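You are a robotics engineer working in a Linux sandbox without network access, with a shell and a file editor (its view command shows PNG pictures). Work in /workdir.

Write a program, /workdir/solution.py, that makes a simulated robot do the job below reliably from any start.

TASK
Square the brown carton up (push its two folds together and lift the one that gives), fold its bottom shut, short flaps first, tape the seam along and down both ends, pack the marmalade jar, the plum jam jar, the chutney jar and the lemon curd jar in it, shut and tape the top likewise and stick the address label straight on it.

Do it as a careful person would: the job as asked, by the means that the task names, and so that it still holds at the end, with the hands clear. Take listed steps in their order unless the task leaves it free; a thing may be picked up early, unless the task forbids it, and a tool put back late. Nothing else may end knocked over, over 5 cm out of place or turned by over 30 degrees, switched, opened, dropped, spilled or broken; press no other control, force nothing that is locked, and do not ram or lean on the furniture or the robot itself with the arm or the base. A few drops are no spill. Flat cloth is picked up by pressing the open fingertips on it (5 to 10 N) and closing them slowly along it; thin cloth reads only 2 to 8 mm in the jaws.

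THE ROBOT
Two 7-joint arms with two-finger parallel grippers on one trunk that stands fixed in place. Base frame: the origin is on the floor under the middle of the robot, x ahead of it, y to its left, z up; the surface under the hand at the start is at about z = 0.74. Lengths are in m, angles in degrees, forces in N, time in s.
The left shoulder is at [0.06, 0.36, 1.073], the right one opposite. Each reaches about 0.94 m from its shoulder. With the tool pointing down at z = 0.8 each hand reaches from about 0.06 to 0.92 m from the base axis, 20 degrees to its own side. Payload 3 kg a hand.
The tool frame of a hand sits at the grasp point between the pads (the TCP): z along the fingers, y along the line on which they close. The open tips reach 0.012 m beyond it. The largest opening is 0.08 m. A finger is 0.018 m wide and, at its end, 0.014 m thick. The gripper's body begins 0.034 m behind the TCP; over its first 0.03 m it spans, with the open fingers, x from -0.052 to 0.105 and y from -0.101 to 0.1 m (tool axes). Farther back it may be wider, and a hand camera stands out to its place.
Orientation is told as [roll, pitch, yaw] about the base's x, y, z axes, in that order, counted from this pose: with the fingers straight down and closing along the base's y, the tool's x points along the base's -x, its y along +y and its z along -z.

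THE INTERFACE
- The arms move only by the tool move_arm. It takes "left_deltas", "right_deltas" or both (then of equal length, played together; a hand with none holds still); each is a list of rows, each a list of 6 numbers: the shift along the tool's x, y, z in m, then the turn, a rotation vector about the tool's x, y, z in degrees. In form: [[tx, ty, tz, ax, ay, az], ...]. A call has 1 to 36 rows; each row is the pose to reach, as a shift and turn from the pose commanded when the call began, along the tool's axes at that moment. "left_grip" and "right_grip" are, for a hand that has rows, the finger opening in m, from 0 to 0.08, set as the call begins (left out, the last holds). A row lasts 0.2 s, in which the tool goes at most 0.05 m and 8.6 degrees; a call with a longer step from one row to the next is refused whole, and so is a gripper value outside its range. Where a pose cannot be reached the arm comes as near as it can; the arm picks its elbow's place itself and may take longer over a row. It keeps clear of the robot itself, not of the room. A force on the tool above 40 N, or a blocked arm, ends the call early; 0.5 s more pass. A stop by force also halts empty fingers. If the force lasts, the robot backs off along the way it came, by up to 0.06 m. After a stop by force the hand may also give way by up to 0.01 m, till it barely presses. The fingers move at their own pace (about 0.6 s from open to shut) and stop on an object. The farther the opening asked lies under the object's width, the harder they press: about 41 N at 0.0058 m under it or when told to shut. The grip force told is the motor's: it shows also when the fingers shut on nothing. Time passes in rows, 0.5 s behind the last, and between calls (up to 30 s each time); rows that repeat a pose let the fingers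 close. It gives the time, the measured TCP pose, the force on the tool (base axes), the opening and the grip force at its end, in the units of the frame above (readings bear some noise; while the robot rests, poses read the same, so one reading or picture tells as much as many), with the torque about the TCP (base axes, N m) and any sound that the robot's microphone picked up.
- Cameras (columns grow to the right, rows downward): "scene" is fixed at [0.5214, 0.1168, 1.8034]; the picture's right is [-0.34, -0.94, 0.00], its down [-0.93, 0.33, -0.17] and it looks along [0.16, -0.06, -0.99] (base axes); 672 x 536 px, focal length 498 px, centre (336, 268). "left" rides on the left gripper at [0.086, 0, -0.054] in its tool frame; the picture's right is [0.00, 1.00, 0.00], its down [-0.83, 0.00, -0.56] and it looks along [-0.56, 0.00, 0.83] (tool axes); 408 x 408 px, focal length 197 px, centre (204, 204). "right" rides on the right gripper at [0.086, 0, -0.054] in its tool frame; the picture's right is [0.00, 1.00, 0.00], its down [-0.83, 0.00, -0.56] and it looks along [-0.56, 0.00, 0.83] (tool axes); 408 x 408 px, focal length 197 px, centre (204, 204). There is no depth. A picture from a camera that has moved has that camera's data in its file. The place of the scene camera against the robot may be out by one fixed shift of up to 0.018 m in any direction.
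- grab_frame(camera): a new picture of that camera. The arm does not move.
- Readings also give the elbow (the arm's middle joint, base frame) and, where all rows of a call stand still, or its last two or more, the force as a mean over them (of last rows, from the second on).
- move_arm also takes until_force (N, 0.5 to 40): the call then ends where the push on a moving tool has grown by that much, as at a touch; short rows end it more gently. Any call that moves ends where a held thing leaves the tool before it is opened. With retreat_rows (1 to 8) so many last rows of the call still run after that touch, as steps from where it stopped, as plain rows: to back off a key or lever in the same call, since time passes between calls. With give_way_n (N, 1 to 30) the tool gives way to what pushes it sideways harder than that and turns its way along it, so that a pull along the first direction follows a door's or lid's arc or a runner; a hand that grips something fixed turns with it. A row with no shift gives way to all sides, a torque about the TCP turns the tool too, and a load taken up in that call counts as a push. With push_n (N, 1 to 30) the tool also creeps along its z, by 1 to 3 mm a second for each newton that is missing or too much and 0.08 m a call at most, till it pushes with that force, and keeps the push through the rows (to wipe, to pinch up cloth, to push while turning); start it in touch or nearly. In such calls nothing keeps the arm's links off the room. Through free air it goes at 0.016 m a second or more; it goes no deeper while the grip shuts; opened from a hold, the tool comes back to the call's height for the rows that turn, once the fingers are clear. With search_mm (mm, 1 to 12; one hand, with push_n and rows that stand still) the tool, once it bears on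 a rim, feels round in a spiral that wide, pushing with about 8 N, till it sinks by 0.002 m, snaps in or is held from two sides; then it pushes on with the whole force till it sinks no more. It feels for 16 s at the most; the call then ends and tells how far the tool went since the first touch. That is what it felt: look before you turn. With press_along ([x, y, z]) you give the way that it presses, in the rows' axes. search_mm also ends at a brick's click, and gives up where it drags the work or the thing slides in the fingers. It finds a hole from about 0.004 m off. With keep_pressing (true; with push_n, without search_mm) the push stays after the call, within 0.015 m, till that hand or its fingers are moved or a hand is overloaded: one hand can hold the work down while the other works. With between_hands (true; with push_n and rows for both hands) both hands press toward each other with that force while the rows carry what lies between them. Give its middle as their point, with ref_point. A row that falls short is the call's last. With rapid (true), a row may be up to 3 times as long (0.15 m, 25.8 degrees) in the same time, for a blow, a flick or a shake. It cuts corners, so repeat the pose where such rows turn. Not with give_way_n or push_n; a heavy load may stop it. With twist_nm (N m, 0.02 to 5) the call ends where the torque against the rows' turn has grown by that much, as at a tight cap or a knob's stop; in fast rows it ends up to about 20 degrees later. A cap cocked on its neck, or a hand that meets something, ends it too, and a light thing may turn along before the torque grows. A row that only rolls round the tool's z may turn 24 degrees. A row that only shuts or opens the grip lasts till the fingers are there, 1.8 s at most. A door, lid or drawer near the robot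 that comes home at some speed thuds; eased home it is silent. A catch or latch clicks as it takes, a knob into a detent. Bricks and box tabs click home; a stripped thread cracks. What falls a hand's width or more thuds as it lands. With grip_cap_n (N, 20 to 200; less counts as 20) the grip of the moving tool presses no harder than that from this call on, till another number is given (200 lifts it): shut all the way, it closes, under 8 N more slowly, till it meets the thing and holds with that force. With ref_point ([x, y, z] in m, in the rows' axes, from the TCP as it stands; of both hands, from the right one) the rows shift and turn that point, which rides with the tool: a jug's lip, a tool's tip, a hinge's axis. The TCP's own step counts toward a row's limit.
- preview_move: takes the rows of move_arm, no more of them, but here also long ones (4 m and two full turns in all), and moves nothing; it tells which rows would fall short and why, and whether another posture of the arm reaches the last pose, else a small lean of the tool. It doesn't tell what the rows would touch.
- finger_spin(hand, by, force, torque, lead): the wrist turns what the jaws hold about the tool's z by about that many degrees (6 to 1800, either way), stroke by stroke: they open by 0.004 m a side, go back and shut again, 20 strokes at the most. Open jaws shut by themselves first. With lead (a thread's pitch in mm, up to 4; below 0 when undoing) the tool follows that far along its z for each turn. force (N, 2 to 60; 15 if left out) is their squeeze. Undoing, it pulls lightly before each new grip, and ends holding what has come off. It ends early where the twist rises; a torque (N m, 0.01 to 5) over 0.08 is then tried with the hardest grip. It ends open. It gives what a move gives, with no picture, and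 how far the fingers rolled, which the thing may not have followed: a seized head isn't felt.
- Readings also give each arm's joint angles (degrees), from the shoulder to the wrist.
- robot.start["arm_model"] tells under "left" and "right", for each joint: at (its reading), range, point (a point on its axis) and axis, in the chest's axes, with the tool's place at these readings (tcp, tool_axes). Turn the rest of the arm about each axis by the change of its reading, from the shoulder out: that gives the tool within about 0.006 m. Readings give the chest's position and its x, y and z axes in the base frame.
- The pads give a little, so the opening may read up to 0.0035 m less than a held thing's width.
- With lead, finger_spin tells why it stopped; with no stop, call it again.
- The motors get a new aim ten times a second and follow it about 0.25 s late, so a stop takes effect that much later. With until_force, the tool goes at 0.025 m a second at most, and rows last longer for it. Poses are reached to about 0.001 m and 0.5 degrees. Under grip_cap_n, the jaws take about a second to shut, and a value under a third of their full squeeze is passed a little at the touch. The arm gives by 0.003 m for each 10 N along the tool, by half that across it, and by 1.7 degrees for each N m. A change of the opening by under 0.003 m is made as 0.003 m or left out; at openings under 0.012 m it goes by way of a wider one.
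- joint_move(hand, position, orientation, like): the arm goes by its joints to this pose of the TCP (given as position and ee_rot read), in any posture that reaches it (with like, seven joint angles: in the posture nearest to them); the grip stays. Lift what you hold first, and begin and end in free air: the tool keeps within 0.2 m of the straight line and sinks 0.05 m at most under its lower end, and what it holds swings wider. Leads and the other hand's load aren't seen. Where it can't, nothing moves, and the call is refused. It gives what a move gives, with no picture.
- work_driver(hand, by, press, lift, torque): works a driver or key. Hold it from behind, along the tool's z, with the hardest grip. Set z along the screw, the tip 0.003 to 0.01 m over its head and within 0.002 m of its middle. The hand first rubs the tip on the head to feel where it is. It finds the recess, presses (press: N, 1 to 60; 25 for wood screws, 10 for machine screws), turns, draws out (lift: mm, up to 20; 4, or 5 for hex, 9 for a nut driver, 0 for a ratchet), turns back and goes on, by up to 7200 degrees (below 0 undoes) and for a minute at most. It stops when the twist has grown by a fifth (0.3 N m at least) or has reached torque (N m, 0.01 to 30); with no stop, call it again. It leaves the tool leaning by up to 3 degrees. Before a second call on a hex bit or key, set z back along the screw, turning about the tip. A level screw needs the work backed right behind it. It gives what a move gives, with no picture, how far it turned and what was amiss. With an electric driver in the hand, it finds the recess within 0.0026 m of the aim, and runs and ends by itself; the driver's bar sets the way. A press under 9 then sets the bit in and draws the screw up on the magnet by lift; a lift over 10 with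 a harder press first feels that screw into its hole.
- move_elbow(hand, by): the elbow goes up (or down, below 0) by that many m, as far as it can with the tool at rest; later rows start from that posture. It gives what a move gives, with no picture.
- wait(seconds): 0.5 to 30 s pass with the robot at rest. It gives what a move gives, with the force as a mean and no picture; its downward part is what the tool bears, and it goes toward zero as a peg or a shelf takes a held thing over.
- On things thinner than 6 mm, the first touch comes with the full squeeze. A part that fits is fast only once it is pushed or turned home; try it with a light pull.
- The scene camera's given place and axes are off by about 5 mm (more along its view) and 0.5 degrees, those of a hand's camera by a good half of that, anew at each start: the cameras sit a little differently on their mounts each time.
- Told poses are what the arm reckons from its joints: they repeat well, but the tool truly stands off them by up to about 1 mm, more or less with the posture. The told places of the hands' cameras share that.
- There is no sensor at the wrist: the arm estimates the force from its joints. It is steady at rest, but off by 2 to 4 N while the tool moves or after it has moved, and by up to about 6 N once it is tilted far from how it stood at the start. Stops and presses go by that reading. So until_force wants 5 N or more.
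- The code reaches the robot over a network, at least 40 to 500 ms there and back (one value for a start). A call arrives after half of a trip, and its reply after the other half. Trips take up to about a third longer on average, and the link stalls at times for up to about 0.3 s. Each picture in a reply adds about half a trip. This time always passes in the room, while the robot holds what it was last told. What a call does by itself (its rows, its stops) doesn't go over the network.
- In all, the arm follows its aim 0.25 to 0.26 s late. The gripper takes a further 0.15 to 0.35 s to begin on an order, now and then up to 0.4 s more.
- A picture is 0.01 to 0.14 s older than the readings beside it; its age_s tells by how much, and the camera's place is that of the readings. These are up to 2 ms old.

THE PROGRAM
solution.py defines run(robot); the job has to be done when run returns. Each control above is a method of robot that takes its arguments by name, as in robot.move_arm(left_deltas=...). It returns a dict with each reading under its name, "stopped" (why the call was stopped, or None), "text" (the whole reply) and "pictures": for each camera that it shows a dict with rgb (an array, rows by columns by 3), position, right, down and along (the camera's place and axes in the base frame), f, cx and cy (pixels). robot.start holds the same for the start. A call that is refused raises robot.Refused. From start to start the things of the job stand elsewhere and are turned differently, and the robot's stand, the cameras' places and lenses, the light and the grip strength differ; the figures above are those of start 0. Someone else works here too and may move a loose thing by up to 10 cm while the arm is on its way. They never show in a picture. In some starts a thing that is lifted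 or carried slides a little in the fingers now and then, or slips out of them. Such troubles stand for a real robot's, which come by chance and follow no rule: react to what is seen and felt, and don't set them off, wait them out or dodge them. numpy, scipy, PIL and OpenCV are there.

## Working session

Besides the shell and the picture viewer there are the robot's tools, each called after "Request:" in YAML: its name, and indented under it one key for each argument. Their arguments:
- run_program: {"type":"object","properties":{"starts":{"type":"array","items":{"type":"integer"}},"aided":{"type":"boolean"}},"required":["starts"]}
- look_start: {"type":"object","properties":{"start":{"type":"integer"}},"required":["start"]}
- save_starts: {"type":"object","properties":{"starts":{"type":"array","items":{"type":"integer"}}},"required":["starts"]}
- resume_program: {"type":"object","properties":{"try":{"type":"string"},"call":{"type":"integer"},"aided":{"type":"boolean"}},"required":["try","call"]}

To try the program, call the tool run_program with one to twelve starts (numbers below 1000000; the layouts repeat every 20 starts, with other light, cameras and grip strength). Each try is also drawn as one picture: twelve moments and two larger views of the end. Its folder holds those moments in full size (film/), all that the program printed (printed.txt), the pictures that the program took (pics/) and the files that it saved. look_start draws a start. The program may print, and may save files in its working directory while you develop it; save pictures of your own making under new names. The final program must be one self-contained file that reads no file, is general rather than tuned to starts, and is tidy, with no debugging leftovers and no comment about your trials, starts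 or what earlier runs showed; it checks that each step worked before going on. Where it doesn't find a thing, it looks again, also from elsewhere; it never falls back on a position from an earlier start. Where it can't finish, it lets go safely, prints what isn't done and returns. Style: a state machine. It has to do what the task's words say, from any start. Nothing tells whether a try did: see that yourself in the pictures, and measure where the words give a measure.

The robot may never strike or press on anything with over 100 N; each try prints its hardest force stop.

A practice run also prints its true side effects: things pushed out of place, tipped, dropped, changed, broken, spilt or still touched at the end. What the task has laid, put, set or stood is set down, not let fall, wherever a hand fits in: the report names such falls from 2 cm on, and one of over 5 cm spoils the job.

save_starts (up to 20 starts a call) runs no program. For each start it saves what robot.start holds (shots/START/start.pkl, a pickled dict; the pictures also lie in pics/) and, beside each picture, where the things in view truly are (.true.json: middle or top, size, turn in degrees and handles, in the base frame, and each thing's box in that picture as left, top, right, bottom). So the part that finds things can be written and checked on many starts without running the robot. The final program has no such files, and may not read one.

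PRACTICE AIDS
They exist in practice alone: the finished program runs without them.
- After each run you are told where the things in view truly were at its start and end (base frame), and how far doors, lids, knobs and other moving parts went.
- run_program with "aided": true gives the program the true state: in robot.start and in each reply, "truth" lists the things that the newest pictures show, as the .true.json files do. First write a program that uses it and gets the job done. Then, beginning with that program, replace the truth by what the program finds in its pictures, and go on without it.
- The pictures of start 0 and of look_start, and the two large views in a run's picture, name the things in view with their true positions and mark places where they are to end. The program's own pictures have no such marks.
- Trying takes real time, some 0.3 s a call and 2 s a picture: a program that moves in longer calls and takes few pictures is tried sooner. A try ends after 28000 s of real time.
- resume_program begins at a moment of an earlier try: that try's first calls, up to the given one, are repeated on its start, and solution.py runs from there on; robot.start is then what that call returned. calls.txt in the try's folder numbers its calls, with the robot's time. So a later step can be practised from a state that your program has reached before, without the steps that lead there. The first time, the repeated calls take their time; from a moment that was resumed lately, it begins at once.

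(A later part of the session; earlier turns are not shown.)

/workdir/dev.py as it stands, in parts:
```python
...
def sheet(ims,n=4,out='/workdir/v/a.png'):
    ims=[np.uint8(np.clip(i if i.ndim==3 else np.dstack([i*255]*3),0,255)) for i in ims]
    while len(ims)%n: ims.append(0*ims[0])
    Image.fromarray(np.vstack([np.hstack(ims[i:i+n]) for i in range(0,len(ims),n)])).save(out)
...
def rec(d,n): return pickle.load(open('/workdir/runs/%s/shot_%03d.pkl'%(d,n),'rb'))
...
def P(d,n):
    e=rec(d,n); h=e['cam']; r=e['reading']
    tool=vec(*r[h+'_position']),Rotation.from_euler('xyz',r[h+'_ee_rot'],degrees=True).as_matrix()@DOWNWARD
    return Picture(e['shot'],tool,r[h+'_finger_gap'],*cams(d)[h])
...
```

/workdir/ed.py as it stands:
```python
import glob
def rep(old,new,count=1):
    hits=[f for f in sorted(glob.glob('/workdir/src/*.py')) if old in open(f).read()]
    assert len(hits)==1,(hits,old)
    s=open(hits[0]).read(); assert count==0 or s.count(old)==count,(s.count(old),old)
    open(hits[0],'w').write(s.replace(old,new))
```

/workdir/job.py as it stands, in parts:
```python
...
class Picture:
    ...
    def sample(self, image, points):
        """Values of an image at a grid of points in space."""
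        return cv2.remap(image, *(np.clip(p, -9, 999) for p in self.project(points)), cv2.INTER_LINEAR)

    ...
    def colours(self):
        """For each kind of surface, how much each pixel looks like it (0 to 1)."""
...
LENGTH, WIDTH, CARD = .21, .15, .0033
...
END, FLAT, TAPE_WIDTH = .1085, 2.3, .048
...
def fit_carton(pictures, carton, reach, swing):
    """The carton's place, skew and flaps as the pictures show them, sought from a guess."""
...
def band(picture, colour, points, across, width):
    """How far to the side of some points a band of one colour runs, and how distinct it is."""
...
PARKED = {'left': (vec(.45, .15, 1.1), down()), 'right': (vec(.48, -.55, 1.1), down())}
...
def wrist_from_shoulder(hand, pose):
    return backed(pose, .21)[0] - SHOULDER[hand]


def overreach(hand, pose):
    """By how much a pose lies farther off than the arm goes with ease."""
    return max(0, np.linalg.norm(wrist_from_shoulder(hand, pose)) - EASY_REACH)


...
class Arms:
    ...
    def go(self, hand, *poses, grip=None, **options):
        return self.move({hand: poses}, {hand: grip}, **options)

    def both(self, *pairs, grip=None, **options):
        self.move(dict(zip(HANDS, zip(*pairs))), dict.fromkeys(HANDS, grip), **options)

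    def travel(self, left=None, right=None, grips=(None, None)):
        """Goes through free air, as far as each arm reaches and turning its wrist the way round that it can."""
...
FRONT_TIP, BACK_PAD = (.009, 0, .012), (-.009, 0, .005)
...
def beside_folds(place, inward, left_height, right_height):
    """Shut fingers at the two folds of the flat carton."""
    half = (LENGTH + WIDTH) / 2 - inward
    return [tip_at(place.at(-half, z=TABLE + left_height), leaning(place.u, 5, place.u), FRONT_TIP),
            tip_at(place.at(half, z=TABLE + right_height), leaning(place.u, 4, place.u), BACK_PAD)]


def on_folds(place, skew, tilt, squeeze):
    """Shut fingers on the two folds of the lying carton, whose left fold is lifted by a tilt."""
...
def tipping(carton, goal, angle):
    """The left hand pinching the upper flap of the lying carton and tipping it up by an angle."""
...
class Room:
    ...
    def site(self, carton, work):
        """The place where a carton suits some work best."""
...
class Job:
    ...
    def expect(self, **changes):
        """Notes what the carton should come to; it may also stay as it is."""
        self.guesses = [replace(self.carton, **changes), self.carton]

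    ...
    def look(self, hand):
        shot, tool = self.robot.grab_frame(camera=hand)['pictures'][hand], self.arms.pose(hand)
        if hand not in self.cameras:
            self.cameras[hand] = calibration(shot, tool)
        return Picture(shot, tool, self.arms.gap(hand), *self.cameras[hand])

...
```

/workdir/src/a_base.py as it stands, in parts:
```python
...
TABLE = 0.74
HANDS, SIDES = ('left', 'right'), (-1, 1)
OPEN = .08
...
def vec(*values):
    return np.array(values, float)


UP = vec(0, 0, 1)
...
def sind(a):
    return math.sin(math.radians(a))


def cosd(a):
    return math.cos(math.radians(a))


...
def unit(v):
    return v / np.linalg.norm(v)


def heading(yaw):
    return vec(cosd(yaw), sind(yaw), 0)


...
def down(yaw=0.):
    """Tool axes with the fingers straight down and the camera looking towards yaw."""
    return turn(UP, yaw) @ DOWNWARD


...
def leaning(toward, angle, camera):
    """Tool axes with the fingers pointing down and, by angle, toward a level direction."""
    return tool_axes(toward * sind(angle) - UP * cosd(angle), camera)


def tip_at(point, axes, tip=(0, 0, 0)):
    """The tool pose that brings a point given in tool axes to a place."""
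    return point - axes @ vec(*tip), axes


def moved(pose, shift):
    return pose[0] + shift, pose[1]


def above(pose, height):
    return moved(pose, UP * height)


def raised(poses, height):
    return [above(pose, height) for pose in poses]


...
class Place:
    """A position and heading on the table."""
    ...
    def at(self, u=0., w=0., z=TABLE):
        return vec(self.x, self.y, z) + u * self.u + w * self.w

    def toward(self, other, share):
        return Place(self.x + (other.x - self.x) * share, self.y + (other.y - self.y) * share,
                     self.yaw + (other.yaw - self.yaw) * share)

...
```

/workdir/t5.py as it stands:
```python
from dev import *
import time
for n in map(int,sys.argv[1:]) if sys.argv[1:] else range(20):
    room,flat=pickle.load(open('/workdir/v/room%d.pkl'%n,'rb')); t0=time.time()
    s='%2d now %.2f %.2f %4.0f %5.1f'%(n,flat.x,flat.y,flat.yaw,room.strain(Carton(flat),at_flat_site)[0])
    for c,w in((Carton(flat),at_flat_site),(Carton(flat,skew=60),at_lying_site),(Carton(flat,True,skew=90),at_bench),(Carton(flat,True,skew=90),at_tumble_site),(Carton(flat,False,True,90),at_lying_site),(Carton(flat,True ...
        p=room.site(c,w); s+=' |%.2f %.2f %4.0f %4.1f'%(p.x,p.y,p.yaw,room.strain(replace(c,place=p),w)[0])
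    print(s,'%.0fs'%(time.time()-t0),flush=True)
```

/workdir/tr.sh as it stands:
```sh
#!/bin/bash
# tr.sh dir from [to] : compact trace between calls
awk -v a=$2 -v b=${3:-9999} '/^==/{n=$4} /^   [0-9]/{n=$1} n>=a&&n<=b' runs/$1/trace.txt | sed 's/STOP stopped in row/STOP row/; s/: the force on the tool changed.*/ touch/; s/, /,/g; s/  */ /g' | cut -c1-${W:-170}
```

```bash
cd /workdir && python3 - <<'E'
from ed import rep
# stand: nearer pre-pinch pose, planner keeps the left wrist off its shoulder
rep("""def tumbling(place, angle, gap, lift=0.):""",'''def before_tipping(carton):
    """The left hand just short of the upper flap of the lying carton."""
    pinch = tipping(carton, carton.place, 0)
    return moved(pinch, -.055 * unit(pinch[1][:, 2] * (1, 1, 0)) + UP * .01)


def tumbling(place, angle, gap, lift=0.):''')
rep("""        pinch = tipping(carton, goal, 0)
        before = moved(pinch, -.07 * unit(pinch[1][:, 2] * (1, 1, 0)) + UP * .01)
        self.expect(place=goal, standing=True)
        arms.travel(above(before, .14), PARKED['right'], (OPEN, OPEN))
        arms.go('left', before)
        arms.go('left', pinch, step=.02)
""","""        self.expect(place=goal, standing=True)
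        arms.travel(above(before_tipping(carton), .14), PARKED['right'], (OPEN, OPEN))
        with suppress(OutOfReach):
            arms.go('left', before_tipping(carton))
        arms.go('left', tipping(carton, goal, 0), step=.02)
""")
rep("return folds + rolled + [(tipping(carton, carton.place, 0), None)]","return folds + rolled + [(before_tipping(carton), None)]")
rep("""        reaches = [np.linalg.norm(wrist_from_shoulder(hand, pose) + shifts, axis=1) for hand, pose in poses]
""","""        reaches = np.array([np.linalg.norm(wrist_from_shoulder(hand, pose) + shifts, axis=1) for hand, pose in poses])
        cramped = vec(*(LEAST_REACH[hand] for hand, _ in poses))[:, None] - reaches
""")
rep("(np.max(reaches, 0) - .76) / .01, (.3 - np.min(reaches, 0)) / .01,","(reaches.max(0) - .76) / .01, cramped.max(0) / .01,")
rep("EASY_REACH = .77\n","EASY_REACH, LEAST_REACH = .77, {'left': .38, 'right': .3}\n")
# square: always enter low
rep('''def beside_folds(place, inward, left_height, right_height):
    """Shut fingers at the two folds of the flat carton."""
    half = (LENGTH + WIDTH) / 2 - inward
    return [tip_at(place.at(-half, z=TABLE + left_height), leaning(place.u, 5, place.u), FRONT_TIP),
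            tip_at(place.at(half, z=TABLE + right_height), leaning(place.u, 4, place.u), BACK_PAD)]
''','''def beside_folds(carton, inward, left_height, right_height):
    """Shut fingers at the two folds of the flat or barely opened carton."""
    place, half = carton.place, (LENGTH + WIDTH * cosd(carton.skew)) / 2 - inward
    right_height += WIDTH * max(0, sind(carton.skew) - sind(8))
    return [tip_at(place.at(-half, z=TABLE + left_height), leaning(place.u, 5, place.u), FRONT_TIP),
            tip_at(place.at(half, z=TABLE + right_height), leaning(place.u, 4, place.u), BACK_PAD)]
''')
rep("return [beside_folds(carton.place, -.008, .003, .009)]","return [beside_folds(carton, -.008, .003, .009)]")
rep("""        if start < 8:
            arms.both(beside_folds(place, -.008, .025, .03))
            arms.both(beside_folds(place, -.008, .003, .009), step=.008)
            arms.both(beside_folds(place, .005, .003, .009), beside_folds(place, .005, .006, .028),
                      beside_folds(place, .009, .006, .028), step=.004)
        else:
            arms.both(on_folds(place, start, 1, -.02), step=.02)
""","""        arms.both(beside_folds(carton, -.008, .025, .03))
        arms.both(beside_folds(carton, -.008, .003, .009), step=.008)
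        arms.both(beside_folds(carton, .005, .003, .009), beside_folds(carton, .005, .006, .028),
                  beside_folds(carton, .009, .006, .028), step=.004)
""")
rep("arms, place, start = self.arms, self.carton.place, self.carton.skew\n        arms.travel(*raised(on_folds(place, start, 0, -.02), .15), (0, 0))",
    "arms, carton = self.arms, self.carton\n        place = carton.place\n        arms.travel(*beside_folds(carton, -.008, .15, .15), (0, 0))")
rep("""        seen = fit_carton([self.look(hand) for hand in HANDS], self.carton, .12, 30)""","""        seen = fit_carton([self.look(hand) for hand in HANDS], carton, .12, 30)""")
rep("self.guesses = [seen, self.carton]","self.guesses = [seen, carton]")
rep("goal = self.room.site(replace(self.carton, skew=60), at_lying_site)","goal = self.room.site(replace(carton, skew=60), at_lying_site)")
rep("*range(36, 121, 4)) if skew > start]","*range(36, 121, 4)) if skew > carton.skew + 3]")
rep("""        if self.carton.skew > 8:
            return 'stand' if self.carton.skew > 45 else 'square'""","""        if self.carton.skew > 15:
            return 'stand' if self.carton.skew > 45 else 'square'""")
# shove: the left hand, off the middle of the flat carton, unless that is far off
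rep("""        far = not (self.loads or half_turn) and any(overreach('left', (end.at(z=top), down())) for end in (start, goal))
        hand, other, yaw = ('right', 'left', 60) if far else ('left', 'right', -90)
""","""        beyond = max(overreach('left', (end.at(z=top), down())) for end in (start, goal))
        far = beyond > (.05 if not self.carton.standing else 0) and not (self.loads or half_turn)
        hand, other, yaw = ('right', 'left', 60) if far else ('left', 'right', -90)
        off_middle = 0 if far or self.carton.standing else -beyond
""")
rep("""            return start.toward(goal, share).at(z=z) + radius * heading(360 * laps * share), down(yaw + swing * (share - .5))""",
"""            return (start.toward(goal, share).at(off_middle, z=z) + radius * heading(360 * laps * share),
                    down(yaw + swing * (share - .5)))""")
E
python3 t5.py 0 6 13 17 | cut -d'|' -f1,3,6; W=130 ./tr.sh 065_start15 62 88 | sed 's/ q\[[^]]*\]//g; s/ t[0-9.]* m//' | grep -v true | head -24; W=130 ./tr.sh 065_start15 105 111 | sed 's/ q\[[^]]*\]//g; s/ t[0-9.]* m//'| tail -9
```

```text
 0 now 0.72 -0.25  -79  52.9 |0.61 -0.22 -113  6.3 |0.61 -0.22 -101  9.3 
 6 now 0.41 -0.22  -90  15.7 |0.48 -0.22 -113  0.6 |0.48 -0.24 -109  1.0 
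13 now 0.50 -0.11 -106   3.1 |0.56 -0.15 -109  3.1 |0.55 -0.19 -109  1.9 
17 now 0.38 -0.32 -100  13.1 |0.49 -0.30 -113  1.6 |0.48 -0.26 -113  0.9 
 62 L [0.506,-0.158,0.934] F[0.2,-1.4,11.4] g0.0490 
== take_gun call 62 t179
 63 R [0.396,-0.56,0.909] F[1.6,0.9,-2.4] g0.0799 
 . locate (0.4386 -0.5346 10.5) q0.59 0.2s
 65 R [0.395,-0.559,0.799] F[0.2,2.0,-0.2] g0.0601 
 66 R [0.394,-0.559,0.768] F[-0.7,0.1,-0.4] g0.0601 
 67 R [0.394,-0.56,0.769] F[-0.2,-0.7,-0.1] g0.0220 
 68 R [0.394,-0.56,0.879] F[0.4,0.4,-3.8] g0.0220 
 69 R [0.394,-0.56,1.07] F[0.0,-0.2,-5.4] g0.0220 
== lay_tape call 69 t194
 . held (0.4660 -0.2214 -120.7) standing skew 87 flaps [44,47,87,86] None
 71 R [0.374,-0.378,1.162] F[-0.6,-2.4,-6.0] g0.0220 
 72 R [0.435,-0.274,1.132] F[-0.8,-2.1,-5.0] g0.0220 
 . band [0.01 0.2613] 0.0s
 74 R [0.435,-0.275,1.133] F[-1.6,-1.0,-5.2] g0.0220 
 . band [-0.026 0.1381] 0.0s
 76 R [0.435,-0.275,1.132] F[-1.1,-1.7,-5.6] g0.0220 
 . band [-0.07 0. ] 0.0s
 78 R [0.435,-0.275,1.132] F[-1.6,-2.3,-5.2] g0.0220 
 . band [-0.07 0. ] 0.0s
 80 R [0.435,-0.274,1.132] F[-0.8,-0.1,-5.8] g0.0220 
 . band [0.01 0.1103] 0.0s
 82 R [0.435,-0.274,1.132] F[-1.5,-1.5,-4.6] g0.0220 
 . band [0.001 0.2474] 0.0s
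 105 L [0.542,-0.186,0.933] F[-1.8,-0.8,12.7] g0.0490 
== take_gun call 105 t263
 106 R [0.394,-0.56,0.909] F[1.0,0.5,-0.4] g0.0799 
 . locate (0.4400 -0.5342 11.3) q0.58 0.3s
 108 R [0.395,-0.56,0.799] F[-1.4,0.1,-0.7] g0.0601 
 109 R [0.396,-0.56,0.769] F[-1.1,0.2,-0.4] g0.0601 
 110 R [0.395,-0.56,0.769] F[-1.0,0.3,-1.2] g0.0220 
 111 R [0.396,-0.56,0.88] F[0.3,0.6,-4.4] g0.0220 
```

```bash
cd /workdir && cat runs/06[45]*/trace.txt | grep -o "band .*\]" | awk '{gsub(/[][]/,""); printf "%s/%.2f ", $2,$3}' | fold -w 200; python3 - <<'E'
from dev import *
a=[P('065_start15',n) for n in (73,83)]; b=P('065_start15',131) if False else None
import glob
ns=sorted(int(f[-7:-4]) for f in glob.glob('runs/065_start15/shot_*.pkl')); n=[x for x in ns if x>129][0]; n2=[x for x in ns if x>129][1]
g=P('065_start15',n2); print(); print(n2,rec('065_start15',n2)['truth'].get('red tape gun'))
sheet([a[1].rgb,a[1].colours['tape'],g.rgb],3)
E
```

```text
0.009/0.43 0./0.43 0./0.38 0.007/0.42 0./0.42 0./0.43 -0.003/0.61 -0.004/0.61 0.002/0.64 -0.001/0.63 0.002/0.53 0.003/0.49 0.004/0.57 0./0.56 0./0.59 -0.003/0.70 -0.005/0.64 0.001/0.62 0.004/0.60 -0.0
01/0.61 0./0.62 0./0.71 0.002/0.61 0.009/0.70 0.001/0.69 0.001/0.62 0.004/0.50 -0.001/0.51 -0.001/0.61 0.002/0.55 0.003/0.58 0.002/0.36 -0.001/0.37 -0.008/0.33 0.001/0.33 -0.001/0.33 0.007/0.44 -0.001
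/0.43 -0.001/0.43 -0.001/0.43 -0.001/0.41 0.008/0.42 0./0.43 0.002/0.36 0.01/0.26 -0.026/0.14 -0.07/0.00 -0.07/0.00 0.01/0.11 0.001/0.25 0.011/0.67 0.001/0.70 0./0.62 -0.002/0.62 -0.001/0.62 0.004/0.4
8 -0.002/0.51 0.001/0.52 0.013/0.55 -0.001/0.52 -0.001/0.52 0.004/0.42 -0.002/0.43 -0.001/0.43 0.015/0.42 0.001/0.40 0./0.44 0.007/0.80 -0.002/0.77 -0.003/0.80 0.002/0.76 0.002/0.82 0.002/0.35 0.003/0
.35 0.013/0.34 -0.002/0.37 -0.002/0.38 0.008/0.44 -0.001/0.44 -0.002/0.47 0.009/0.52 -0.001/0.52 -0.002/0.45 0.002/0.52 0./0.53 -0.002/0.52 -0.002/0.44 -0.003/0.47 -0.003/0.51 0.005/0.53 -0.001/0.51 -
0.001/0.47 
133 None
```

View /workdir/v/a.png

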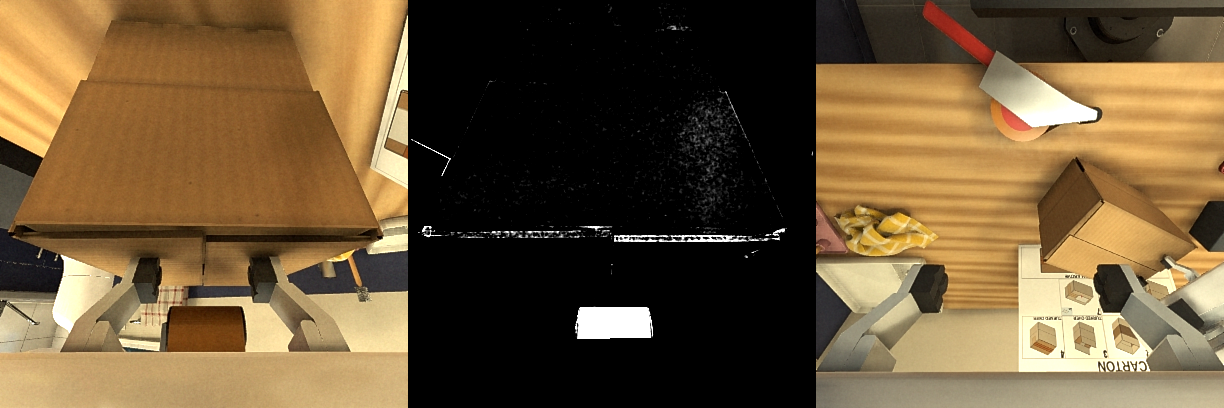

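```bash
cd /workdir && python3 - <<'E'
from ed import rep
rep("""    profile = picture.sample(picture.colours[colour], np.array(points)[:, None] + offsets[:, None] * across).mean(0)
""","""    shares = picture.sample(picture.colours[colour], np.array(points)[:, None] + offsets[:, None] * across)
    profile = np.sort(shares, 0)[-3:].mean(0)
""")
rep("for z in np.arange(.038, .06, .002)]","for z in np.arange(.034, .06, .002)]")
rep("clearness > .3","clearness > .5",2)
E
python3 - <<'E'
from dev import *
import re,glob
r=[]
for d in sorted(glob.glob('runs/06[45]*')):
    d=d[5:]; L=open('runs/%s/trace.txt'%d).read().split('\n'); pl=None; k=0
    for i,l in enumerate(L):
        m=re.match(r'  \. held \((\S+) (\S+) (\S+)\) standing( sealed)?',l)
        if m: pl=Place(*map(float,m.groups()[:3])); rim=.843 if m[4] else .917
        if ' . band' in l:
            n=int(L[i-1].split()[0])+1; old=[float(x) for x in re.search(r'\[(.*)\]',l)[1].split()]
            o,c=band(P(d,n),'tape',[pl.at(-.032,0,rim+z) for z in np.arange(.034,.06,.002)],pl.w,TAPE_WIDTH); r.append((round(c,2),round(o-old[0],3),d[4:],n))
r.sort(); print(r[:9]); print(max(abs(x[1]) for x in r[5:]))
E
W=200 ./tr.sh 065_start16 175 178 | grep -v true| sed 's/ g0.0000//g' | tail -5 | cut -c1-190; W=170 ./tr.sh 065_start16 343 352 | sed 's/ R \[.*//' | tail -7;  W=150 ./tr.sh 065_start7 68 78 | sed 's/ q\[[^]]*\]//g; s/ t[0-9.]* m//' | head -13
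```

```text
[(np.float64(0.0), np.float64(0.0), 'start15', 77), (np.float64(0.0), np.float64(0.0), 'start15', 79), (np.float64(0.41), np.float64(0.003), 'start15', 81), (np.float64(0.51), np.float64(0.0), 'start15', 75), (np.float64(0.7), np.float64(0.0), 'start1', 263), (np.float64(0.72), np.float64(0.0), 'start6', 100), (np.float64(0.73), np.float64(0.0), 'start6', 264), (np.float64(0.75), np.float64(0.0), 'start6', 266), (np.float64(0.76), np.float64(0.0), 'start0', 110)]
0.001
 176 t458.5 m L [0.511,-0.167,0.979] F[0.4,-1.2,1.5] q[38,28,10,95,12,53,-78] R [0.428,-0.313,0.981] F[1.0,-0.7,1.7] q[31,-31,-31,163,-4,36,-56] 
 177 t463.3 m L [0.551,-0.094,0.836] F[2.6,-2.1,2.9] g0.0103 q[30,38,11,102,13,38,-89] R [0.39,-0.385,0.834] F[1.0,1.2,3.4] q[69,-12,-78,170,21,8,-92] STOP row 20 (left hand): the force on t
 SETBACK stopped in row 20 (left hand): the force on the tool passed its limit at 40 N (the readings are from after the stop); the commanded pose is now the measured one
== recover call 177 t463
 178 t464.8 m R [0.389,-0.385,0.834] F[-0.6,-2.2,3.6] g0.0118 q[69,-12,-78,170,21,8,-92] 
 348 t831.8 m L [0.463,0.005,0.848] F[0.0,-1.9,0.2] g0.0399 q[34,19,11,136,-119,35,57] 
 349 t833.6 m L [0.493,0.002,0.83] F[-0.5,0.0,0.5] g0.0399 q[35,24,8,130,-121,34,58] 
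 350 t835.2 m L [0.496,0.001,0.836] F[0.1,-0.1,3.8] g0.0004 q[35,23,8,131,-122,35,59] STOP row 2 (left hand): the force on the tool passed its limit at 48 N (the readings
 SETBACK stopped in row 2 (left hand): the force on the tool passed its limit at 48 N (the readings are from after the stop); the commanded pose is now the measured one
== recover call 350 t835
 351 t836.4 m
 352 t837.8 m
 68 R [0.426,-0.644,0.769] F[-0.7,-0.8,0.0] g0.0600 
 69 R [0.426,-0.644,0.769] F[0.1,-1.0,0.6] g0.0220 
 70 R [0.427,-0.644,0.853] F[-1.2,0.3,1.6] g0.0148 STOP row 5 (right hand): the held thing left the tool; the comm
 SETBACK stopped in row 5 (right hand): the held thing left the tool; the commanded pose is now the measured one
== recover call 70 t188
 71 R [0.427,-0.644,1.06] F[-1.2,0.0,0.8] g0.0000 
 72 L [0.512,-0.155,0.933] F[1.7,-0.3,16.4] g0.0600 
 73 L [0.518,-0.142,0.952] F[-0.5,-1.4,0.8] g0.0612 
 74 L [0.518,-0.142,1.051] F[-0.3,0.2,-1.5] g0.0612 
 75 R [0.429,-0.644,1.038] F[0.0,-0.2,1.7] g0.0000 
 76 R [0.429,-0.644,0.879] F[-1.1,-0.2,0.9] g0.0000 
 77 R [0.429,-0.643,0.798] F[-1.1,-0.3,4.0] g0.0000 STOP row 9 (right hand): the force on the tool passed its limi
 SETBACK stopped in row 9 (right hand): the force on the tool passed its limit at 49 N (the readings are from after the stop); the commanded pose is n
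```

```bash
cd /workdir && ls && wc -l src/*.py
```

```text
__pycache__
an.py
cam.py
col.py
dev.py
ed.py
exp_pinch.py
job.py
job_064.py
kin.py
layouts.py
lib.py
m.py
maps.py
mk.py
mont.py
pics
runs
shots
solution.py
spy.py
src
start0
steps.py
t1.py
t2.py
t3.py
t4.py
t5.py
t6.py
t7.py
t8.py
tr.sh
v
  144 src/a_base.py
  146 src/b_pic.py
  107 src/c_match.py
  165 src/d_things.py
  140 src/e_arms.py
  163 src/f_poses.py
  118 src/g_room.py
  554 src/h_job.py
 1537 total
```

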